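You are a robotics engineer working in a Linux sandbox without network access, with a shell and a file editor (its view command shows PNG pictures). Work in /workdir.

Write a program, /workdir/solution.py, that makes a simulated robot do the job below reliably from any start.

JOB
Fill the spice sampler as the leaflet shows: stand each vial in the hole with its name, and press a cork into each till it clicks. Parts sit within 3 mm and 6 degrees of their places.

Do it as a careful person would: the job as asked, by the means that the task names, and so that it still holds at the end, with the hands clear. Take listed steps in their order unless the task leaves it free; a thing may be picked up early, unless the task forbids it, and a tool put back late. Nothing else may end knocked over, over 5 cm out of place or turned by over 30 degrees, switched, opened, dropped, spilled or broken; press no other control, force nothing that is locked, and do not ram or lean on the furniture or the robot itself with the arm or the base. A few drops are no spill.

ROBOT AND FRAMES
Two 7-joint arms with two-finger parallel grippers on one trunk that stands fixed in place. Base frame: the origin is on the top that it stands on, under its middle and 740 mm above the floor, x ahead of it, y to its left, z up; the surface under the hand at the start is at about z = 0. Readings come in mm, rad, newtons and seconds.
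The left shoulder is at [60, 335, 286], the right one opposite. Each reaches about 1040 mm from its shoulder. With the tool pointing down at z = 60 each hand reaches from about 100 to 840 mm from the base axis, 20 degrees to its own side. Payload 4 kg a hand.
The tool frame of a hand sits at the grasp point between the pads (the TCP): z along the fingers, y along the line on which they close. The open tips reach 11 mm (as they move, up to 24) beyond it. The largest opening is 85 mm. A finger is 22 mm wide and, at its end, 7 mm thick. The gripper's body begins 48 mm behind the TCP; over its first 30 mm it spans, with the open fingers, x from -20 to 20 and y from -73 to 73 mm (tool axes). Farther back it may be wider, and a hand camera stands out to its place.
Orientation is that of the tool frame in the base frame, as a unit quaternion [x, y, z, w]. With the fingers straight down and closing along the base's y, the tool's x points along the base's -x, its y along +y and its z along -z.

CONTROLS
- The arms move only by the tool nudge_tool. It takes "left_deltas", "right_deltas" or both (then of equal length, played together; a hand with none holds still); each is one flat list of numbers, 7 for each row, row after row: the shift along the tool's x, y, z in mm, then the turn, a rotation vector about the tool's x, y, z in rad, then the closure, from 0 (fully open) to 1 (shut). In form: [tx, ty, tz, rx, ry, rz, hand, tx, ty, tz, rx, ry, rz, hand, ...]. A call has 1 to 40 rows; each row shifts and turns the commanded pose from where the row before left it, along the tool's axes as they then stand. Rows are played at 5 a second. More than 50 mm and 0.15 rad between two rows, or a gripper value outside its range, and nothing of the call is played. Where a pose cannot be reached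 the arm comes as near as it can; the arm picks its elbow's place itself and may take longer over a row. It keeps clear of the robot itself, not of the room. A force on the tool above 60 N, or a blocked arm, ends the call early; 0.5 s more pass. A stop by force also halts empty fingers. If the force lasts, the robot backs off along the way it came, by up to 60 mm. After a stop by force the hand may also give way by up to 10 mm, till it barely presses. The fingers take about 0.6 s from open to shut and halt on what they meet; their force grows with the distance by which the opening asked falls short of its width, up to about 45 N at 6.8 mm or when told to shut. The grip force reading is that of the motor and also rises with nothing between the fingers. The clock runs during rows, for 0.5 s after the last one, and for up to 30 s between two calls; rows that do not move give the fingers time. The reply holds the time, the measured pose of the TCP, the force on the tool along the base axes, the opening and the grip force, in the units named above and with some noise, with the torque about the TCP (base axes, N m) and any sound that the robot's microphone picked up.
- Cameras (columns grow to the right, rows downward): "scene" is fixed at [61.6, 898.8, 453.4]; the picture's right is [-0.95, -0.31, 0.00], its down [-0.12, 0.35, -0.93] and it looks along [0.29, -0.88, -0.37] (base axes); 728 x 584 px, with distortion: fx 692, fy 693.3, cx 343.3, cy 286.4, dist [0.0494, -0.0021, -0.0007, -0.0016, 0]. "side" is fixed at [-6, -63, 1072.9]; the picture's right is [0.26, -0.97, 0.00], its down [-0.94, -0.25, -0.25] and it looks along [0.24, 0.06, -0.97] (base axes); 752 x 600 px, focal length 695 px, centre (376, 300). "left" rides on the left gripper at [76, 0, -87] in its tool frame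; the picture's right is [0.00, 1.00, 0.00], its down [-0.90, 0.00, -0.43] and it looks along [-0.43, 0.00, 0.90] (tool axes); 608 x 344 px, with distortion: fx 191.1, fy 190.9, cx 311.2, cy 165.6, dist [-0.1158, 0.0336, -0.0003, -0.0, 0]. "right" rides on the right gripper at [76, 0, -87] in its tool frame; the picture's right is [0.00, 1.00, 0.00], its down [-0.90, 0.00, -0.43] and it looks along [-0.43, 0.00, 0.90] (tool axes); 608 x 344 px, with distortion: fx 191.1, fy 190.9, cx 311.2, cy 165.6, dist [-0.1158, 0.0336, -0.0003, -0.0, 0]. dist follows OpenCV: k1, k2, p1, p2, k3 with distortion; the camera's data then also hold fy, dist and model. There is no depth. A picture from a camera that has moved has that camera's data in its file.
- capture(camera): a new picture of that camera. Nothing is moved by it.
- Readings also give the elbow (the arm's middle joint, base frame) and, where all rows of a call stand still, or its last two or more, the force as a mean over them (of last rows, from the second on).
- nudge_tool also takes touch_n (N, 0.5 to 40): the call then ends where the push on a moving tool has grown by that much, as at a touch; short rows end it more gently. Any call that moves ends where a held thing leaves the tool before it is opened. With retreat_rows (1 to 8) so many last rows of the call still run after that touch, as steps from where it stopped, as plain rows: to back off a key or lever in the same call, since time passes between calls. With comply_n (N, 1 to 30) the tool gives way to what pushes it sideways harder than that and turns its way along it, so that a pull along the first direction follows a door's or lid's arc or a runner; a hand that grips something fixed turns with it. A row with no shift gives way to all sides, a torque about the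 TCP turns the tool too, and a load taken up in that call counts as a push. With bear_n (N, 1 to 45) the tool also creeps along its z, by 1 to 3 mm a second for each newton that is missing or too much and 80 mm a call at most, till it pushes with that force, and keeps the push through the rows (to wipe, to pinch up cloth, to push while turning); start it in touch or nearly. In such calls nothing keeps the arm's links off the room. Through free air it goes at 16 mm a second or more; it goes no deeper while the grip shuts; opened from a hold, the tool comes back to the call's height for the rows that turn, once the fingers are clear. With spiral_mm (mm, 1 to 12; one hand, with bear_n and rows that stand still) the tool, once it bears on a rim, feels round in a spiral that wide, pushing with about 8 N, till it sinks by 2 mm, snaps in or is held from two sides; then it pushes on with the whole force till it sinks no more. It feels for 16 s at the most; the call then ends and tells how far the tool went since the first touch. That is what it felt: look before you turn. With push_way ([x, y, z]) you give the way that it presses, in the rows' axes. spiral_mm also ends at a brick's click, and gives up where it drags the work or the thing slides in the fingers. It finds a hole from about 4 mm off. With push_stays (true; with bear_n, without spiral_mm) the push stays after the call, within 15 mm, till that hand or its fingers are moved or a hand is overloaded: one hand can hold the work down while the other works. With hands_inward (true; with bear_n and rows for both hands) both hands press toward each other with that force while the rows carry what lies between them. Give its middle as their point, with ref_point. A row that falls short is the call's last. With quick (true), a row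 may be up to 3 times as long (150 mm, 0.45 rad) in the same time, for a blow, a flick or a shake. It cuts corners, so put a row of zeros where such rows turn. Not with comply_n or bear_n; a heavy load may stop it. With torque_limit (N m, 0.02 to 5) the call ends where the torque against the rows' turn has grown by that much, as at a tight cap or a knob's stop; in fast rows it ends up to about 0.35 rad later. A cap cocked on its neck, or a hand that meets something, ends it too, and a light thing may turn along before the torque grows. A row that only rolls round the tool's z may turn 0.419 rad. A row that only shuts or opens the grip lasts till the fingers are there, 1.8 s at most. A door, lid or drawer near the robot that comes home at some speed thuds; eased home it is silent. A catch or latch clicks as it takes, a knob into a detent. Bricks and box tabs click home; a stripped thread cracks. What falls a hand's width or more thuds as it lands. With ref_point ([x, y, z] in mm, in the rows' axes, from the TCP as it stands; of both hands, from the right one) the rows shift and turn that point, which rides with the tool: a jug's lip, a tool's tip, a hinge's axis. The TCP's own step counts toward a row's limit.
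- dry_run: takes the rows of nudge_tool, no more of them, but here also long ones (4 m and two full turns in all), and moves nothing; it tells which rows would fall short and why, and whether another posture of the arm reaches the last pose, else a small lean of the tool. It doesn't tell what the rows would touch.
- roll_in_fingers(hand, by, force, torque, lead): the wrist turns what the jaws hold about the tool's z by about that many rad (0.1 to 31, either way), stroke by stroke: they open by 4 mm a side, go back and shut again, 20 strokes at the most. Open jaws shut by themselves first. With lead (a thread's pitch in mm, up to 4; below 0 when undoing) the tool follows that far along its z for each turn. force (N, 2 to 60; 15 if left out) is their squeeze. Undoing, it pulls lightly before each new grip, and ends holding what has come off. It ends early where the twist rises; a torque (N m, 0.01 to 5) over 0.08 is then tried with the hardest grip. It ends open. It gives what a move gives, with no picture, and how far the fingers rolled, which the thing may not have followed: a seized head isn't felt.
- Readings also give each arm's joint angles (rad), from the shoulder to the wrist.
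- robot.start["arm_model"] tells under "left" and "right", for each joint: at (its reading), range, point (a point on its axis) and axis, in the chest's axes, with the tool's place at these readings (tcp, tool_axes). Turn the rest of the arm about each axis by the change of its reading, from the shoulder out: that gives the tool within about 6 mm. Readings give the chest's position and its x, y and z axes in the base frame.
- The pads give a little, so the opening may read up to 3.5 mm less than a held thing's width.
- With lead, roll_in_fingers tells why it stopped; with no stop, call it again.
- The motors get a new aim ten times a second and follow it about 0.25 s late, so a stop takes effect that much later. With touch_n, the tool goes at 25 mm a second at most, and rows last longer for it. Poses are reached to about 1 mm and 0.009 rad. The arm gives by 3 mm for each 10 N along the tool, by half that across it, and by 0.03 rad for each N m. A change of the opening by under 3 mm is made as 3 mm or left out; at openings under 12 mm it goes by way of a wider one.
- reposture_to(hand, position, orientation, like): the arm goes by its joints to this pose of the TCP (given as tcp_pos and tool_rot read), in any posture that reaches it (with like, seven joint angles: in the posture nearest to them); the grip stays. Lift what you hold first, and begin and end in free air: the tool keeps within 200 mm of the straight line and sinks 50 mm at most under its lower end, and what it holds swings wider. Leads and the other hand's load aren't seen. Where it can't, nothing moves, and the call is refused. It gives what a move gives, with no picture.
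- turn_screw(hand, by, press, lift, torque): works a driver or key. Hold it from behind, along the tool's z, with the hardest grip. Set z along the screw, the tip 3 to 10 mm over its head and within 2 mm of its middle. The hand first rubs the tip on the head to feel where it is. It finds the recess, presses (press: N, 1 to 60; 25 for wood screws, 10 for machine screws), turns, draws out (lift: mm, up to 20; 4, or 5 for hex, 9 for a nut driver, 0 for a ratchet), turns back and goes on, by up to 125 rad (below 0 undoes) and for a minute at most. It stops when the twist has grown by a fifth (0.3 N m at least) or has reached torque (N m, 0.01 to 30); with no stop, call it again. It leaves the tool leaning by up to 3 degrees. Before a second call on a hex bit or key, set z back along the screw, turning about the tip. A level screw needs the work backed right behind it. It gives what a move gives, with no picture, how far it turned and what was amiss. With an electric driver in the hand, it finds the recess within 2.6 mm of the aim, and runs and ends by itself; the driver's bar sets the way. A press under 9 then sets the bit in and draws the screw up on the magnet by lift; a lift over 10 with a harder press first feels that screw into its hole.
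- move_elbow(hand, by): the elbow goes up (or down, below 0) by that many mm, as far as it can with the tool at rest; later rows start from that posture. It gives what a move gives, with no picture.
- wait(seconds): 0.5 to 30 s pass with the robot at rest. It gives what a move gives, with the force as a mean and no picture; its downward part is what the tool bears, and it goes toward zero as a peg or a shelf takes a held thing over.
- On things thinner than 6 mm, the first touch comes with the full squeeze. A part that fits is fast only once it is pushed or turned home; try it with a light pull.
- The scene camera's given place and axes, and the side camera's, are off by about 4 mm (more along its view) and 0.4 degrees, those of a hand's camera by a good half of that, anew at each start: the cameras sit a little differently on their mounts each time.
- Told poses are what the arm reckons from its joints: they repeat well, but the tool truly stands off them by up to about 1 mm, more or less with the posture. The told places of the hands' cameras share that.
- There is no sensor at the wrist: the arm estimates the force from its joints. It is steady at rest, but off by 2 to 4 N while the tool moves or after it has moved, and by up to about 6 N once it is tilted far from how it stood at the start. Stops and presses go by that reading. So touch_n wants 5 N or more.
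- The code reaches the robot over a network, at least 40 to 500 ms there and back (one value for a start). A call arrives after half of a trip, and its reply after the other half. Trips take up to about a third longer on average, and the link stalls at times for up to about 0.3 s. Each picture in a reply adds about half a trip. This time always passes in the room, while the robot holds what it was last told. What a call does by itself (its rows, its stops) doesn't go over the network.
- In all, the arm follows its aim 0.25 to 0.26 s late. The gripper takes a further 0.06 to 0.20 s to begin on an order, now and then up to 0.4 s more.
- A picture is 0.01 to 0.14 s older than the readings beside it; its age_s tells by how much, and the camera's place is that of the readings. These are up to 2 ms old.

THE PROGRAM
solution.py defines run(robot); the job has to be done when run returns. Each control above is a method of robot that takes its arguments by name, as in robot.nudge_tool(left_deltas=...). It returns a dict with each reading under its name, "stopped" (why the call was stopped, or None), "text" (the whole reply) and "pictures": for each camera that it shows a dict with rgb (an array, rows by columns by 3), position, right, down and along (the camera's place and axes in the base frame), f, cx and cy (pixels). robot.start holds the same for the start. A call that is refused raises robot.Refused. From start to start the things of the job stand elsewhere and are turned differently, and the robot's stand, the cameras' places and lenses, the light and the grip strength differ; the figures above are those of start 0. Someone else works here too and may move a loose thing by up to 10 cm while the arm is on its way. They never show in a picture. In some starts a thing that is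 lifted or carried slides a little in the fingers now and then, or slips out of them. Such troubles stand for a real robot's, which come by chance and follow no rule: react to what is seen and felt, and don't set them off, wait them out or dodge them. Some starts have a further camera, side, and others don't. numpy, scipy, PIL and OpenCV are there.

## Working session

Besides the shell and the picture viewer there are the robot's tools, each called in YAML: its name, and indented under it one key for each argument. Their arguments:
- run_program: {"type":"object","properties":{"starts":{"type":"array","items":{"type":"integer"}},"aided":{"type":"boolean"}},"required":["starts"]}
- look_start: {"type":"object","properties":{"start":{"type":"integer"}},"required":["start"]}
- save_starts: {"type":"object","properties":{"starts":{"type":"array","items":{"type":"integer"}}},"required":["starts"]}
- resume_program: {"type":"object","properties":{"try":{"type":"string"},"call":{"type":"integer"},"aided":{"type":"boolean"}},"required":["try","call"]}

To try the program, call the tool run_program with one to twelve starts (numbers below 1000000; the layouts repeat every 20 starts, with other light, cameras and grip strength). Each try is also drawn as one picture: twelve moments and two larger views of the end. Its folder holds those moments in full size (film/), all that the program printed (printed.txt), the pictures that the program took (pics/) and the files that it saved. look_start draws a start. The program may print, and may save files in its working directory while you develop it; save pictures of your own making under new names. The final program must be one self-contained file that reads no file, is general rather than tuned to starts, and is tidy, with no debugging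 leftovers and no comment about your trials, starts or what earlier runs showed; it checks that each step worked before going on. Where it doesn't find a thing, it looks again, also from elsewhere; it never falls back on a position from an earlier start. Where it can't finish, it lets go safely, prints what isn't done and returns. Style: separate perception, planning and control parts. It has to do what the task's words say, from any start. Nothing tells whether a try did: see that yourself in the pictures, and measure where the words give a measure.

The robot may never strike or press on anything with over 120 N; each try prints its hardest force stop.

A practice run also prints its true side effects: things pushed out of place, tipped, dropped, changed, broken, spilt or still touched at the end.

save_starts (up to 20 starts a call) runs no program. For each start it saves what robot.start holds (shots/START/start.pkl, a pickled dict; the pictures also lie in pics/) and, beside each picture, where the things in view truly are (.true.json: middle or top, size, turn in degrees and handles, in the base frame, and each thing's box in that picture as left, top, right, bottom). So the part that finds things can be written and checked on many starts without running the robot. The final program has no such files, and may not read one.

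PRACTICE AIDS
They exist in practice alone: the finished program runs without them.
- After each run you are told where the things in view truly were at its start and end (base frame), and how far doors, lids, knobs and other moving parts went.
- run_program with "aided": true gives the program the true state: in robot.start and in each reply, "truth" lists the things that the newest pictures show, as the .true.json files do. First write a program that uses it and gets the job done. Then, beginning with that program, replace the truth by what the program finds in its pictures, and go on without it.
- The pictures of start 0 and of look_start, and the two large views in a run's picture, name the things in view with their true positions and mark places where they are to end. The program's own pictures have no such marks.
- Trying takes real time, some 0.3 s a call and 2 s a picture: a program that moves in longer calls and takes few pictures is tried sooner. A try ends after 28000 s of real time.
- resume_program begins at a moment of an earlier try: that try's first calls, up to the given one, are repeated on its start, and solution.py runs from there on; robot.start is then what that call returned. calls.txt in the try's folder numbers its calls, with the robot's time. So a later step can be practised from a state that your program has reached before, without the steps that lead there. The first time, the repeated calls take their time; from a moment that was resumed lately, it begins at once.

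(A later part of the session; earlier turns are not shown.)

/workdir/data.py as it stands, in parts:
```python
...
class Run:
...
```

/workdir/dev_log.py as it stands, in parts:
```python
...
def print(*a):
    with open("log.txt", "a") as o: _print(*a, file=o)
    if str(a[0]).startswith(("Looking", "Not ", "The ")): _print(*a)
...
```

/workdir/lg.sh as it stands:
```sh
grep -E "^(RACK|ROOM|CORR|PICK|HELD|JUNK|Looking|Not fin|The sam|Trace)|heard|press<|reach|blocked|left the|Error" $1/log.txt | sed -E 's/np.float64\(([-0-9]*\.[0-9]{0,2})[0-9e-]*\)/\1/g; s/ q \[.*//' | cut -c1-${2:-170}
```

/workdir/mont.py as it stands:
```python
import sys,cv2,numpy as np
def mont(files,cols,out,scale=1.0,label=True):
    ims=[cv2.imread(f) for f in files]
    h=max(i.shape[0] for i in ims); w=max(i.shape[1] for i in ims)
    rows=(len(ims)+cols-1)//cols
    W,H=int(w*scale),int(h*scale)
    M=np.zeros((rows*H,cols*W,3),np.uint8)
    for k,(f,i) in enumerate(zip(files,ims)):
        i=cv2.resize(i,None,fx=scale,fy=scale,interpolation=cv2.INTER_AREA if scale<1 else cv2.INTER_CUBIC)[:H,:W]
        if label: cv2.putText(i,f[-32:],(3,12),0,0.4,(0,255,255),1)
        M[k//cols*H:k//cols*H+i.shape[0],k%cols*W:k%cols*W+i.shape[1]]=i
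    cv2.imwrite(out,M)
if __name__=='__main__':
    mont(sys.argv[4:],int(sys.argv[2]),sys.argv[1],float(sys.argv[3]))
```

run_program:
  starts: [1,2,3,4,5,6,7,9,11,14,16,18]
  aided: true

```text
start 1: the program ran to its end; ended at 532 s after 357 calls; force stops 0; side effects: none; picture: runs/008_start1/film.png
truly, at the start (base frame, mm): fennel vial middle [240.0, 301.0, 44.0], turned -82.0 degrees; cardamom vial middle [350.0, 297.0, 44.0], turned 125.0 degrees; cacao vial middle [407.0, 466.0, 44.0], turned -96.0 degrees; hibiscus vial middle [136.0, 308.0, 44.0], turned 102.0 degrees; cinnamon vial middle [235.0, 634.0, 44.0], turned -7.0 degrees; chilli vial middle [166.0, 585.0, 44.0], turned 18.0 degrees; pea flower vial middle [426.0, 332.0, 44.0], turned 93.0 degrees; vial cork middle [195.0, 176.0, 13.0], turned 28.0 degrees; vial cork middle [134.0, 172.0, 13.0], turned -60.0 degrees; vial cork middle [423.0, -109.0, 13.0], turned -76.0 degrees; vial cork middle [340.0, -12.0, 13.0], turned 77.0 degrees; vial cork middle [337.0, 116.0, 13.0], turned -32.0 degrees; vial cork middle [167.0, -146.0, 13.0], turned 145.0 degrees; vial cork middle [381.0, -257.0, 13.0], turned -179.0 degrees; leaflet middle [588.0, 110.0, 133.0], turned -90.0 degrees
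truly, at the end (base frame, mm): fennel vial middle [286.0, 254.0, 52.0], turned -81.0 degrees; cardamom vial middle [285.0, 206.0, 52.0], turned 81.0 degrees; cacao vial middle [284.0, 158.0, 52.0], turned -125.0 degrees; hibiscus vial middle [285.0, 111.0, 52.0], turned 56.0 degrees; cinnamon vial middle [285.0, 62.0, 52.0], turned -6.0 degrees; chilli vial middle [285.0, 14.0, 52.0], turned 18.0 degrees; pea flower vial middle [486.0, 380.0, 15.0], turned 129.0 degrees; vial cork middle [285.0, 206.0, 97.0], turned 55.0 degrees; vial cork middle [285.0, 111.0, 97.0], turned -60.0 degrees; vial cork middle [285.0, 62.0, 97.0], turned -77.0 degrees; vial cork middle [284.0, 158.0, 97.0], turned 167.0 degrees; vial cork middle [286.0, 254.0, 97.0], turned -78.0 degrees; vial cork middle [285.0, 14.0, 97.0], turned 145.0 degrees; vial cork middle [381.0, -257.0, 13.0], turned -179.0 degrees; lemongrass canister middle [632.0, -310.0, 72.0], turned -95.0 degrees; chamomile canister middle [627.0, -420.0, 72.0], turned -78.0 degrees
Looking again: the part slipped out of the fingers
The sampler is filled and corked.

start 2: the program ran to its end; ended at 619 s after 383 calls; force stops 0; side effects: none; picture: runs/008_start2/film.png
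truly, at the start (base frame, mm): fennel vial middle [381.0, 95.0, 44.0], turned -145.0 degrees; cardamom vial middle [462.0, 286.0, 44.0], turned -100.0 degrees; cacao vial middle [424.0, 24.0, 44.0], turned -81.0 degrees; hibiscus vial middle [267.0, 249.0, 44.0], turned -43.0 degrees; cinnamon vial middle [386.0, 229.0, 44.0], turned 169.0 degrees; chilli vial middle [285.0, 339.0, 44.0], turned -89.0 degrees; pea flower vial middle [478.0, 230.0, 44.0], turned 3.0 degrees; vial cork middle [408.0, -82.0, 13.0], turned -55.0 degrees; vial cork middle [405.0, -149.0, 13.0], turned 30.0 degrees; vial cork middle [255.0, -146.0, 13.0], turned 177.0 degrees; vial cork middle [408.0, -352.0, 13.0], turned -112.0 degrees; vial cork middle [391.0, -283.0, 13.0], turned -10.0 degrees; vial cork middle [444.0, -428.0, 13.0], turned -114.0 degrees; vial cork middle [245.0, -246.0, 13.0], turned -142.0 degrees; lemongrass canister middle [682.0, -410.0, 72.0], turned -95.0 degrees; leaflet middle [638.0, 10.0, 133.0], turned -90.0 degrees
truly, at the end (base frame, mm): fennel vial middle [335.0, 154.0, 52.0], turned -145.0 degrees; cardamom vial middle [335.0, 106.0, 52.0], turned -101.0 degrees; cacao vial middle [335.0, 58.0, 52.0], turned -81.0 degrees; hibiscus vial middle [335.0, 10.0, 52.0], turned -43.0 degrees; cinnamon vial middle [335.0, -38.0, 52.0], turned 169.0 degrees; chilli vial middle [335.0, -86.0, 52.0], turned -75.0 degrees; pea flower vial middle [335.0, -133.0, 52.0], turned 3.0 degrees; vial cork middle [335.0, 154.0, 97.0], turned -85.0 degrees; vial cork middle [335.0, 58.0, 97.0], turned 35.0 degrees; vial cork middle [335.0, 106.0, 97.0], turned -139.0 degrees; vial cork middle [335.0, -86.0, 97.0], turned -112.0 degrees; vial cork middle [335.0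, -38.0, 97.0], turned -12.0 degrees; vial cork middle [335.0, -133.0, 97.0], turned -114.0 degrees; vial cork middle [335.0, 10.0, 97.0], turned -141.0 degrees; lemongrass canister middle [682.0, -410.0, 72.0], turned -95.0 degrees; chamomile canister middle [677.0, -520.0, 72.0], turned -78.0 degrees
Looking again: the cork is not where it was
The sampler is filled and corked.

start 3: the program ran to its end; ended at 527 s after 381 calls; force stops 0; side effects: none; picture: runs/008_start3/film.png
truly, at the start (base frame, mm): fennel vial middle [390.0, 23.0, 44.0], turned 26.0 degrees; cardamom vial middle [419.0, -123.0, 44.0], turned -101.0 degrees; cacao vial middle [211.0, 37.0, 44.0], turned 141.0 degrees; hibiscus vial middle [404.0, 97.0, 44.0], turned -11.0 degrees; cinnamon vial middle [422.0, -40.0, 44.0], turned -137.0 degrees; chilli vial middle [472.0, 114.0, 44.0], turned -178.0 degrees; pea flower vial middle [424.0, 219.0, 44.0], turned 143.0 degrees; vial cork middle [265.0, -266.0, 13.0], turned -130.0 degrees; vial cork middle [188.0, -122.0, 13.0], turned 46.0 degrees; vial cork middle [239.0, -30.0, 13.0], turned 58.0 degrees; vial cork middle [282.0, -423.0, 13.0], turned 31.0 degrees; vial cork middle [456.0, -251.0, 13.0], turned -125.0 degrees; vial cork middle [256.0, -518.0, 13.0], turned -153.0 degrees; vial cork middle [344.0, -365.0, 13.0], turned -19.0 degrees; leaflet middle [638.0, -40.0, 133.0], turned -90.0 degrees
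truly, at the end (base frame, mm): fennel vial middle [335.0, 105.0, 52.0], turned 26.0 degrees; cardamom vial middle [335.0, 56.0, 52.0], turned -102.0 degrees; cacao vial middle [335.0, 8.0, 52.0], turned 141.0 degrees; hibiscus vial middle [335.0, -40.0, 52.0], turned -56.0 degrees; cinnamon vial middle [335.0, -88.0, 52.0], turned -137.0 degrees; chilli vial middle [335.0, -135.0, 52.0], turned -178.0 degrees; pea flower vial middle [335.0, -184.0, 52.0], turned 143.0 degrees; vial cork middle [335.0, 8.0, 97.0], turned -130.0 degrees; vial cork middle [335.0, 56.0, 97.0], turned 46.0 degrees; vial cork middle [335.0, 105.0, 97.0], turned 43.0 degrees; vial cork middle [335.0, -135.0, 97.0], turned 62.0 degrees; vial cork middle [335.0, -88.0, 97.0], turned -117.0 degrees; vial cork middle [335.0, -184.0, 97.0], turned -153.0 degrees; vial cork middle [335.0, -40.0, 97.0], turned -19.0 degrees; lemongrass canister middle [682.0, -460.0, 72.0], turned -95.0 degrees; chamomile canister middle [677.0, -570.0, 72.0], turned -78.0 degrees
Looking again: the cork is not where it was
The sampler is filled and corked.

start 4: the program ran to its end; ended at 498 s after 344 calls; force stops 0; side effects: none; picture: runs/008_start4/film.png
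truly, at the start (base frame, mm): fennel vial middle [339.0, 247.0, 44.0], turned 133.0 degrees; cardamom vial middle [266.0, 172.0, 44.0], turned 27.0 degrees; cacao vial middle [219.0, 252.0, 44.0], turned 77.0 degrees; hibiscus vial middle [201.0, 320.0, 44.0], turned 180.0 degrees; cinnamon vial middle [385.0, -180.0, 44.0], turned -173.0 degrees; chilli vial middle [99.0, 155.0, 44.0], turned 153.0 degrees; pea flower vial middle [372.0, 155.0, 44.0], turned -55.0 degrees; vial cork middle [466.0, -177.0, 13.0], turned -57.0 degrees; vial cork middle [257.0, -75.0, 13.0], turned -100.0 degrees; vial cork middle [388.0, -551.0, 13.0], turned 160.0 degrees; vial cork middle [219.0, -338.0, 13.0], turned 139.0 degrees; vial cork middle [582.0, -452.0, 13.0], turned -123.0 degrees; vial cork middle [485.0, -8.0, 13.0], turned -88.0 degrees; vial cork middle [477.0, -270.0, 13.0], turned -41.0 degrees; leaflet middle [633.0, -31.0, 133.0], turned -91.0 degrees
truly, at the end (base frame, mm): fennel vial middle [335.0, 54.0, 52.0], turned 133.0 degrees; cardamom vial middle [335.0, 6.0, 52.0], turned 27.0 degrees; cacao vial middle [335.0, -42.0, 52.0], turned 77.0 degrees; hibiscus vial middle [335.0, -90.0, 52.0], turned 180.0 degrees; cinnamon vial middle [335.0, -139.0, 52.0], turned -173.0 degrees; chilli vial middle [335.0, -186.0, 52.0], turned 152.0 degrees; pea flower vial middle [335.0, -234.0, 52.0], turned -55.0 degrees; vial cork middle [335.0, 6.0, 97.0], turned -57.0 degrees; vial cork middle [335.0, 54.0, 97.0], turned -146.0 degrees; vial cork middle [335.0, -186.0, 97.0], turned 159.0 degrees; vial cork middle [335.0, -90.0, 97.0], turned 139.0 degrees; vial cork middle [335.0, -234.0, 97.0], turned -93.0 degrees; vial cork middle [335.0, -139.0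, 97.0], turned -88.0 degrees; vial cork middle [335.0, -42.0, 97.0], turned -41.0 degrees; lemongrass canister middle [682.0, -510.0, 72.0], turned -95.0 degrees; chamomile canister middle [677.0, -620.0, 72.0], turned -78.0 degrees
The sampler is filled and corked.

start 5: the program ran to its end; ended at 644 s after 388 calls; force stops 0; side effects: none; picture: runs/008_start5/film.png
truly, at the start (base frame, mm): fennel vial middle [313.0, 270.0, 44.0], turned -51.0 degrees; cardamom vial middle [313.0, 351.0, 44.0], turned -32.0 degrees; cacao vial middle [274.0, 154.0, 44.0], turned -119.0 degrees; hibiscus vial middle [188.0, 217.0, 44.0], turned 39.0 degrees; cinnamon vial middle [139.0, 119.0, 44.0], turned 38.0 degrees; chilli vial middle [371.0, 44.0, 44.0], turned -117.0 degrees; pea flower vial middle [435.0, 195.0, 44.0], turned 20.0 degrees; vial cork middle [151.0, -326.0, 13.0], turned -88.0 degrees; vial cork middle [207.0, -375.0, 13.0], turned -14.0 degrees; vial cork middle [377.0, -315.0, 13.0], turned -90.0 degrees; vial cork middle [469.0, -387.0, 13.0], turned 105.0 degrees; vial cork middle [402.0, -71.0, 13.0], turned -22.0 degrees; vial cork middle [339.0, -230.0, 13.0], turned 64.0 degrees; vial cork middle [185.0, -197.0, 13.0], turned 60.0 degrees; leaflet middle [566.0, -111.0, 133.0], turned -94.0 degrees
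truly, at the end (base frame, mm): fennel vial middle [285.0, 54.0, 52.0], turned -53.0 degrees; cardamom vial middle [285.0, 6.0, 52.0], turned -47.0 degrees; cacao vial middle [284.0, -42.0, 52.0], turned -119.0 degrees; hibiscus vial middle [285.0, -90.0, 52.0], turned 39.0 degrees; cinnamon vial middle [285.0, -137.0, 52.0], turned 39.0 degrees; chilli vial middle [285.0, -186.0, 52.0], turned -102.0 degrees; pea flower vial middle [286.0, -234.0, 52.0], turned 22.0 degrees; vial cork middle [285.0, -137.0, 97.0], turned -134.0 degrees; vial cork middle [285.0, -186.0, 97.0], turned 17.0 degrees; vial cork middle [285.0, -90.0, 97.0], turned -90.0 degrees; vial cork middle [286.0, -234.0, 97.0], turned 122.0 degrees; vial cork middle [285.0, 54.0, 97.0], turned -23.0 degrees; vial cork middle [285.0, 6.0, 97.0], turned 109.0 degrees; vial cork middle [284.0, -42.0, 97.0], turned 61.0 degrees; lemongrass canister middle [632.0, -510.0, 72.0], turned -95.0 degrees; chamomile canister middle [627.0, -620.0, 72.0], turned -78.0 degrees
Looking again: the cork is not where it was
The sampler is filled and corked.

start 6: the program ran to its end; ended at 594 s after 345 calls; force stops 0; side effects: none; picture: runs/008_start6/film.png
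truly, at the start (base frame, mm): fennel vial middle [246.0, 298.0, 44.0], turned 68.0 degrees; cardamom vial middle [333.0, 174.0, 44.0], turned -73.0 degrees; cacao vial middle [403.0, 181.0, 44.0], turned -109.0 degrees; hibiscus vial middle [339.0, 60.0, 44.0], turned 118.0 degrees; cinnamon vial middle [210.0, 207.0, 44.0], turned -124.0 degrees; chilli vial middle [332.0, 265.0, 44.0], turned 23.0 degrees; pea flower vial middle [186.0, 26.0, 44.0], turned -39.0 degrees; vial cork middle [143.0, -169.0, 13.0], turned 161.0 degrees; vial cork middle [335.0, 7.0, 13.0], turned 88.0 degrees; vial cork middle [408.0, 0.0, 13.0], turned -22.0 degrees; vial cork middle [173.0, -287.0, 13.0], turned -91.0 degrees; vial cork middle [379.0, -94.0, 13.0], turned 24.0 degrees; vial cork middle [435.0, -107.0, 13.0], turned 69.0 degrees; vial cork middle [428.0, -165.0, 13.0], turned 85.0 degrees; leaflet middle [595.0, 47.0, 133.0], turned -91.0 degrees; lemongrass canister middle [632.0, -360.0, 72.0], turned -95.0 degrees
truly, at the end (base frame, mm): fennel vial middle [286.0, 204.0, 52.0], turned 68.0 degrees; cardamom vial middle [286.0, 156.0, 52.0], turned -88.0 degrees; cacao vial middle [286.0, 108.0, 52.0], turned -110.0 degrees; hibiscus vial middle [285.0, 60.0, 52.0], turned 118.0 degrees; cinnamon vial middle [285.0, 12.0, 52.0], turned -170.0 degrees; chilli vial middle [285.0, -36.0, 52.0], turned 22.0 degrees; pea flower vial middle [285.0, -84.0, 52.0], turned -40.0 degrees; vial cork middle [285.0, -36.0, 97.0], turned 161.0 degrees; vial cork middle [286.0, 204.0, 97.0], turned 42.0 degrees; vial cork middle [286.0, 156.0, 97.0], turned -22.0 degrees; vial cork middle [285.0, -84.0, 97.0], turned -90.0 degrees; vial cork middle [286.0, 108.0, 97.0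], turned 37.0 degrees; vial cork middle [285.0, 60.0, 97.0], turned 69.0 degrees; vial cork middle [285.0, 12.0, 97.0], turned 84.0 degrees; lemongrass canister middle [632.0, -360.0, 72.0], turned -95.0 degrees; chamomile canister middle [627.0, -470.0, 72.0], turned -78.0 degrees
The sampler is filled and corked.

start 7: the program ran to its end; ended at 533 s after 338 calls; force stops 0; side effects: none; picture: runs/008_start7/film.png
truly, at the start (base frame, mm): fennel vial middle [281.0, 252.0, 44.0], turned -52.0 degrees; cardamom vial middle [237.0, -54.0, 44.0], turned 24.0 degrees; cacao vial middle [373.0, 234.0, 44.0], turned 129.0 degrees; hibiscus vial middle [169.0, 145.0, 44.0], turned 24.0 degrees; cinnamon vial middle [202.0, 246.0, 44.0], turned 138.0 degrees; chilli vial middle [433.0, 310.0, 44.0], turned 52.0 degrees; pea flower vial middle [418.0, 369.0, 44.0], turned -55.0 degrees; vial cork middle [460.0, -391.0, 13.0], turned -18.0 degrees; vial cork middle [442.0, -127.0, 13.0], turned 84.0 degrees; vial cork middle [130.0, -272.0, 13.0], turned 71.0 degrees; vial cork middle [443.0, -213.0, 13.0], turned -57.0 degrees; vial cork middle [157.0, 29.0, 13.0], turned 86.0 degrees; vial cork middle [297.0, -313.0, 13.0], turned 76.0 degrees; vial cork middle [354.0, -450.0, 13.0], turned -90.0 degrees; leaflet middle [638.0, -40.0, 133.0], turned -90.0 degrees
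truly, at the end (base frame, mm): fennel vial middle [335.0, 104.0, 52.0], turned -53.0 degrees; cardamom vial middle [335.0, 57.0, 52.0], turned 25.0 degrees; cacao vial middle [335.0, 9.0, 52.0], turned 129.0 degrees; hibiscus vial middle [335.0, -40.0, 52.0], turned 24.0 degrees; cinnamon vial middle [335.0, -88.0, 52.0], turned 137.0 degrees; chilli vial middle [335.0, -135.0, 52.0], turned 52.0 degrees; pea flower vial middle [335.0, -183.0, 52.0], turned -72.0 degrees; vial cork middle [335.0, -135.0, 97.0], turned -18.0 degrees; vial cork middle [335.0, 104.0, 97.0], turned 84.0 degrees; vial cork middle [335.0, -88.0, 97.0], turned 71.0 degrees; vial cork middle [335.0, 57.0, 97.0], turned -57.0 degrees; vial cork middle [335.0, 9.0, 97.0], turned 86.0 degrees; vial cork middle [335.0, -40.0, 97.0], turned 78.0 degrees; vial cork middle [335.0, -183.0, 97.0], turned -77.0 degrees; lemongrass canister middle [682.0, -460.0, 72.0], turned -95.0 degrees; chamomile canister middle [677.0, -570.0, 72.0], turned -78.0 degrees
The sampler is filled and corked.

start 9: the program ran to its end; ended at 550 s after 351 calls; force stops 0; side effects: none; picture: runs/008_start9/film.png
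truly, at the start (base frame, mm): fennel vial middle [491.0, 387.0, 44.0], turned -174.0 degrees; cardamom vial middle [275.0, 317.0, 44.0], turned 107.0 degrees; cacao vial middle [257.0, 94.0, 44.0], turned 28.0 degrees; hibiscus vial middle [219.0, 35.0, 44.0], turned -158.0 degrees; cinnamon vial middle [210.0, 354.0, 44.0], turned -101.0 degrees; chilli vial middle [271.0, 172.0, 44.0], turned -77.0 degrees; pea flower vial middle [562.0, 287.0, 44.0], turned 111.0 degrees; vial cork middle [402.0, -80.0, 13.0], turned 102.0 degrees; vial cork middle [240.0, -84.0, 13.0], turned 3.0 degrees; vial cork middle [175.0, -306.0, 13.0], turned 14.0 degrees; vial cork middle [418.0, -403.0, 13.0], turned -91.0 degrees; vial cork middle [392.0, 170.0, 13.0], turned 8.0 degrees; vial cork middle [438.0, -460.0, 13.0], turned -106.0 degrees; vial cork middle [412.0, -280.0, 13.0], turned -132.0 degrees; leaflet middle [617.0, -3.0, 133.0], turned -94.0 degrees
truly, at the end (base frame, mm): fennel vial middle [335.0, 105.0, 52.0], turned -173.0 degrees; cardamom vial middle [335.0, 56.0, 52.0], turned 107.0 degrees; cacao vial middle [335.0, 8.0, 52.0], turned -2.0 degrees; hibiscus vial middle [335.0, -40.0, 52.0], turned -153.0 degrees; cinnamon vial middle [334.0, -88.0, 52.0], turned -101.0 degrees; chilli vial middle [335.0, -136.0, 52.0], turned -77.0 degrees; pea flower vial middle [335.0, -184.0, 52.0], turned 114.0 degrees; vial cork middle [335.0, 105.0, 97.0], turned 124.0 degrees; vial cork middle [335.0, 56.0, 97.0], turned -11.0 degrees; vial cork middle [335.0, -40.0, 97.0], turned 3.0 degrees; vial cork middle [334.0, -88.0, 97.0], turned -91.0 degrees; vial cork middle [335.0, -184.0, 97.0], turned 9.0 degrees; vial cork middle [335.0, -136.0, 97.0],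 turned -106.0 degrees; vial cork middle [335.0, 8.0, 97.0], turned -132.0 degrees; lemongrass canister middle [682.0, -460.0, 72.0], turned -95.0 degrees; chamomile canister middle [677.0, -570.0, 72.0], turned -78.0 degrees
The sampler is filled and corked.

start 11: the program ran to its end; ended at 613 s after 346 calls; force stops 0; side effects: none; picture: runs/008_start11/film.png
truly, at the start (base frame, mm): fennel vial middle [221.0, 431.0, 44.0], turned 112.0 degrees; cardamom vial middle [388.0, -174.0, 44.0], turned -65.0 degrees; cacao vial middle [383.0, 530.0, 44.0], turned 127.0 degrees; hibiscus vial middle [139.0, 247.0, 44.0], turned -40.0 degrees; cinnamon vial middle [198.0, 309.0, 44.0], turned -99.0 degrees; chilli vial middle [446.0, 385.0, 44.0], turned -37.0 degrees; pea flower vial middle [483.0, 133.0, 44.0], turned -95.0 degrees; vial cork middle [463.0, -206.0, 13.0], turned 12.0 degrees; vial cork middle [173.0, -183.0, 13.0], turned 62.0 degrees; vial cork middle [553.0, -219.0, 13.0], turned 79.0 degrees; vial cork middle [441.0, 35.0, 13.0], turned -149.0 degrees; vial cork middle [413.0, -309.0, 13.0], turned -167.0 degrees; vial cork middle [383.0, 69.0, 13.0], turned -163.0 degrees; vial cork middle [268.0, -193.0, 13.0], turned -170.0 degrees; leaflet middle [630.0, 67.0, 133.0], turned -90.0 degrees
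truly, at the end (base frame, mm): fennel vial middle [335.0, 204.0, 52.0], turned 112.0 degrees; cardamom vial middle [335.0, 156.0, 52.0], turned -68.0 degrees; cacao vial middle [335.0, 107.0, 52.0], turned 82.0 degrees; hibiscus vial middle [335.0, 60.0, 52.0], turned -40.0 degrees; cinnamon vial middle [335.0, 12.0, 52.0], turned -115.0 degrees; chilli vial middle [335.0, -36.0, 52.0], turned -52.0 degrees; pea flower vial middle [335.0, -84.0, 52.0], turned -95.0 degrees; vial cork middle [335.0, 60.0, 97.0], turned 11.0 degrees; vial cork middle [335.0, 12.0, 97.0], turned 64.0 degrees; vial cork middle [335.0, -84.0, 97.0], turned 79.0 degrees; vial cork middle [335.0, 156.0, 97.0], turned -144.0 degrees; vial cork middle [335.0, -36.0, 97.0], turned -168.0 degrees; vial cork middle [335.0, 204.0, 97.0], turned 151.0 degrees; vial cork middle [335.0, 107.0, 97.0], turned -170.0 degrees; lemongrass canister middle [682.0, -360.0, 72.0], turned -95.0 degrees; chamomile canister middle [677.0, -470.0, 72.0], turned -78.0 degrees
The sampler is filled and corked.

start 14: the program ran to its end; ended at 506 s after 349 calls; force stops 0; side effects: none; picture: runs/008_start14/film.png
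truly, at the start (base frame, mm): fennel vial middle [165.0, 11.0, 44.0], turned -151.0 degrees; cardamom vial middle [157.0, 85.0, 44.0], turned -46.0 degrees; cacao vial middle [334.0, 265.0, 44.0], turned -61.0 degrees; hibiscus vial middle [163.0, 273.0, 44.0], turned -103.0 degrees; cinnamon vial middle [253.0, 201.0, 44.0], turned -48.0 degrees; chilli vial middle [259.0, 434.0, 44.0], turned 57.0 degrees; pea flower vial middle [449.0, 245.0, 44.0], turned -156.0 degrees; vial cork middle [440.0, -455.0, 13.0], turned 94.0 degrees; vial cork middle [153.0, -91.0, 13.0], turned 21.0 degrees; vial cork middle [311.0, 60.0, 13.0], turned -93.0 degrees; vial cork middle [339.0, -384.0, 13.0], turned 177.0 degrees; vial cork middle [299.0, -129.0, 13.0], turned -53.0 degrees; vial cork middle [374.0, -522.0, 13.0], turned 148.0 degrees; vial cork middle [206.0, -390.0, 13.0], turned -132.0 degrees; leaflet middle [522.0, -30.0, 133.0], turned -92.0 degrees; lemongrass canister middle [582.0, -460.0, 72.0], turned -95.0 degrees
truly, at the end (base frame, mm): fennel vial middle [235.0, 103.0, 52.0], turned -151.0 degrees; cardamom vial middle [235.0, 56.0, 52.0], turned -46.0 degrees; cacao vial middle [235.0, 8.0, 52.0], turned -61.0 degrees; hibiscus vial middle [235.0, -41.0, 52.0], turned -102.0 degrees; cinnamon vial middle [234.0, -88.0, 52.0], turned -48.0 degrees; chilli vial middle [235.0, -136.0, 52.0], turned 42.0 degrees; pea flower vial middle [235.0, -184.0, 52.0], turned -155.0 degrees; vial cork middle [235.0, -136.0, 97.0], turned 93.0 degrees; vial cork middle [235.0, 103.0, 97.0], turned -25.0 degrees; vial cork middle [235.0, 8.0, 97.0], turned -93.0 degrees; vial cork middle [234.0, -88.0, 97.0], turned 177.0 degrees; vial cork middle [235.0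, 56.0, 97.0], turned -9.0 degrees; vial cork middle [235.0, -184.0, 97.0], turned 147.0 degrees; vial cork middle [235.0, -41.0, 97.0], turned -107.0 degrees; lemongrass canister middle [582.0, -460.0, 72.0], turned -95.0 degrees; chamomile canister middle [577.0, -570.0, 72.0], turned -78.0 degrees
The sampler is filled and corked.

start 16: the program ran to its end; ended at 513 s after 346 calls; force stops 0; side effects: none; picture: runs/008_start16/film.png
truly, at the start (base frame, mm): fennel vial middle [351.0, 328.0, 44.0], turned -25.0 degrees; cardamom vial middle [234.0, 381.0, 44.0], turned 19.0 degrees; cacao vial middle [118.0, 251.0, 44.0], turned 114.0 degrees; hibiscus vial middle [205.0, 322.0, 44.0], turned -154.0 degrees; cinnamon vial middle [374.0, 394.0, 44.0], turned 84.0 degrees; chilli vial middle [213.0, 221.0, 44.0], turned -116.0 degrees; pea flower vial middle [191.0, 159.0, 44.0], turned 101.0 degrees; vial cork middle [345.0, -382.0, 13.0], turned 161.0 degrees; vial cork middle [216.0, -376.0, 13.0], turned -93.0 degrees; vial cork middle [217.0, -497.0, 13.0], turned -9.0 degrees; vial cork middle [397.0, -140.0, 13.0], turned 55.0 degrees; vial cork middle [357.0, -69.0, 13.0], turned -170.0 degrees; vial cork middle [306.0, -201.0, 13.0], turned 162.0 degrees; vial cork middle [134.0, -240.0, 13.0], turned 13.0 degrees; leaflet middle [542.0, -1.0, 133.0], turned -90.0 degrees; lemongrass canister middle [582.0, -460.0, 72.0], turned -95.0 degrees
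truly, at the end (base frame, mm): fennel vial middle [235.0, 104.0, 52.0], turned -25.0 degrees; cardamom vial middle [236.0, 56.0, 52.0], turned -57.0 degrees; cacao vial middle [235.0, 8.0, 52.0], turned 84.0 degrees; hibiscus vial middle [235.0, -40.0, 52.0], turned -154.0 degrees; cinnamon vial middle [235.0, -88.0, 52.0], turned 69.0 degrees; chilli vial middle [235.0, -136.0, 52.0], turned -116.0 degrees; pea flower vial middle [235.0, -184.0, 52.0], turned 26.0 degrees; vial cork middle [235.0, -136.0, 97.0], turned 162.0 degrees; vial cork middle [235.0, -88.0, 97.0], turned -107.0 degrees; vial cork middle [235.0, -184.0, 97.0], turned 51.0 degrees; vial cork middle [235.0, 8.0, 97.0], turned 55.0 degrees; vial cork middle [235.0, 104.0, 97.0], turned -170.0 degrees; vial cork middle [236.0, 56.0, 97.0], turned -168.0 degrees; vial cork middle [235.0, -40.0, 97.0], turned -2.0 degrees; lemongrass canister middle [582.0, -460.0, 72.0], turned -95.0 degrees; chamomile canister middle [577.0, -570.0, 72.0], turned -78.0 degrees
The sampler is filled and corked.

start 18: the program ran to its end; ended at 535 s after 346 calls; force stops 0; side effects: none; picture: runs/008_start18/film.png
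truly, at the start (base frame, mm): fennel vial middle [315.0, 367.0, 44.0], turned 0.0 degrees; cardamom vial middle [98.0, 68.0, 44.0], turned 0.0 degrees; cacao vial middle [146.0, 226.0, 44.0], turned -176.0 degrees; hibiscus vial middle [54.0, 157.0, 44.0], turned -83.0 degrees; cinnamon vial middle [340.0, 16.0, 44.0], turned -45.0 degrees; chilli vial middle [172.0, 282.0, 44.0], turned -130.0 degrees; pea flower vial middle [208.0, 443.0, 44.0], turned 39.0 degrees; vial cork middle [236.0, -401.0, 13.0], turned 148.0 degrees; vial cork middle [405.0, -333.0, 13.0], turned -150.0 degrees; vial cork middle [607.0, -270.0, 13.0], turned -2.0 degrees; vial cork middle [388.0, -57.0, 13.0], turned -165.0 degrees; vial cork middle [378.0, -189.0, 13.0], turned -148.0 degrees; vial cork middle [408.0, 63.0, 13.0], turned 22.0 degrees; vial cork middle [486.0, -245.0, 13.0], turned 46.0 degrees; leaflet middle [597.0, 28.0, 133.0], turned -89.0 degrees
truly, at the end (base frame, mm): fennel vial middle [285.0, 154.0, 52.0], turned 0.0 degrees; cardamom vial middle [285.0, 106.0, 52.0], turned -1.0 degrees; cacao vial middle [285.0, 59.0, 52.0], turned -175.0 degrees; hibiscus vial middle [286.0, 10.0, 52.0], turned -83.0 degrees; cinnamon vial middle [285.0, -38.0, 52.0], turned -89.0 degrees; chilli vial middle [285.0, -86.0, 52.0], turned -130.0 degrees; pea flower vial middle [285.0, -134.0, 52.0], turned 69.0 degrees; vial cork middle [285.0, -86.0, 97.0], turned -136.0 degrees; vial cork middle [285.0, -38.0, 97.0], turned -150.0 degrees; vial cork middle [285.0, -134.0, 97.0], turned 177.0 degrees; vial cork middle [285.0, 154.0, 97.0], turned -166.0 degrees; vial cork middle [285.0, 59.0, 97.0], turned -148.0 degrees; vial cork middle [285.0, 106.0, 97.0],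 turned 22.0 degrees; vial cork middle [286.0, 10.0, 97.0], turned 45.0 degrees; lemongrass canister middle [632.0, -410.0, 72.0], turned -95.0 degrees; chamomile canister middle [627.0, -520.0, 72.0], turned -78.0 degrees
The sampler is filled and corked.
```

```bash
cd /workdir; for d in runs/008_*; do echo "== $d"; sh lg.sh $d 200 | grep -E "JUNK|Looking|left the|thud|reach|blocked|lower_into_rack.*(went|snap)|shift<" | cut -c1-230;  grep HELD $d/log.txt | python3 -c "
import sys,re,numpy as np
for l in sys.stdin:
    v=np.array(re.search(r'\[(.*)\]',l)[1].split(),float); t=int(l.split()[-1])
    if np.abs(v).max()>1.7 or t>1: print(l.strip())
"; grep -E "press<bear.*snap" $d/log.txt | sed -E 's/.*, ([0-9.]+)\].*/\1/' | tr '\n' ' '; echo; done; du -sh runs
```

```text
== runs/008_start1
  t=270 n42 l go<rise [426.1 331.7 187.9] w0.0 F[0.2, 0.9, 1.2] load [426.  331.5 105.5] stopped in row 5 (left hand): the held thing left the tool; the commanded pose is now the 
Looking again: the part slipped out of the fingers
JUNK {'name': 'pea flower vial', 'centre': [486.0, 380.0, 15.0], 'size': [30.0, 30.0, 88.0], 'yaw': 129.0, 'tilt': 90, 'foot_top_z': [-6.0, 36.0]}
HELD cacao true-believed [-0.3 -0.  -3.8] tilt 0
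HELD hibiscus true-believed [-0.5 -0.8 -0.9] tilt 2
HELD chilli true-believed [-0.4  1.8 -0. ] tilt 1
25.0 33.8 34.9 35.4 33.9 46.2 
== runs/008_start11
HELD cork true-believed [-0.3  0.  -1.8] tilt 0
HELD cork true-believed [-0.4  2.8 -0.5] tilt 0
34.9 44.4 44.4 44.0 44.9 44.1 46.2 
== runs/008_start14
1.103 1.103 1.103 1.103 1.103 1.103 1.103 
== runs/008_start16
24.2 25.3 35.0 35.3 46.6 45.5 44.9 
== runs/008_start18
25.9 37.2 35.9 36.3 35.4 43.7 46.1 
== runs/008_start2
Looking again: the cork is not where it was
23.3 24.7 25.8 33.8 35.4 36.4 46.6 
== runs/008_start3
Looking again: the cork is not where it was
25.1 46.2 44.2 45.3 41.8 44.6 45.5 
== runs/008_start4
34.8 34.9 35.8 45.8 44.1 44.6 46.1 
== runs/008_start5
  t=297 n43 l press<lower_into_rack [ 284.9 -233.6   90. ] w29.6 F[-1.9, -0.2, 8.4] load [ 284.9 -234.1    8.2] the left tool went since the first touch: [0.1, 2.0, 0.1]
Looking again: the cork is not where it was
46.1 46.1 42.9 45.3 46.6 41.3 46.3 
== runs/008_start6
33.2 35.6 45.0 44.4 43.5 44.9 44.2 
== runs/008_start7
  t=527 n71 r feel_to<lower_into_rack [ 335.3 -183.4  117.4] w31.7 F[1.1, 1.3, -1.9] load [ 335.  -183.7   86.5] heard: snap|stopped in row 12 (right hand): the force on the tool changed by as much as
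25.0 25.8 23.8 35.0 35.4 34.7 
== runs/008_start9
  t=188 n31 r press<lower_into_rack [335.6 -42.6  88.4] w30.0 F[-8.2, 14.8, 7.9] load [335.2 -40.1   8. ] the right tool went since the first touch: [0.5, -2.7, 0.1]
HELD pea flower true-believed [-0.1 -0.6 -2.9] tilt 0
25.0 34.2 46.5 43.8 43.2 45.0 40.2 
420M	runs
```

```bash
cd /workdir; python3 - <<'E'
from data import *
from mont import mont
fs=[]
for s in (16,11,18,3,5):
    r=Run(f'runs/008_start{s}'); fs+=[r.F[i] for i in(0,2,6)]
mont(fs,3,'v/a.png',1.0)
E
```

```text
(no output)
```

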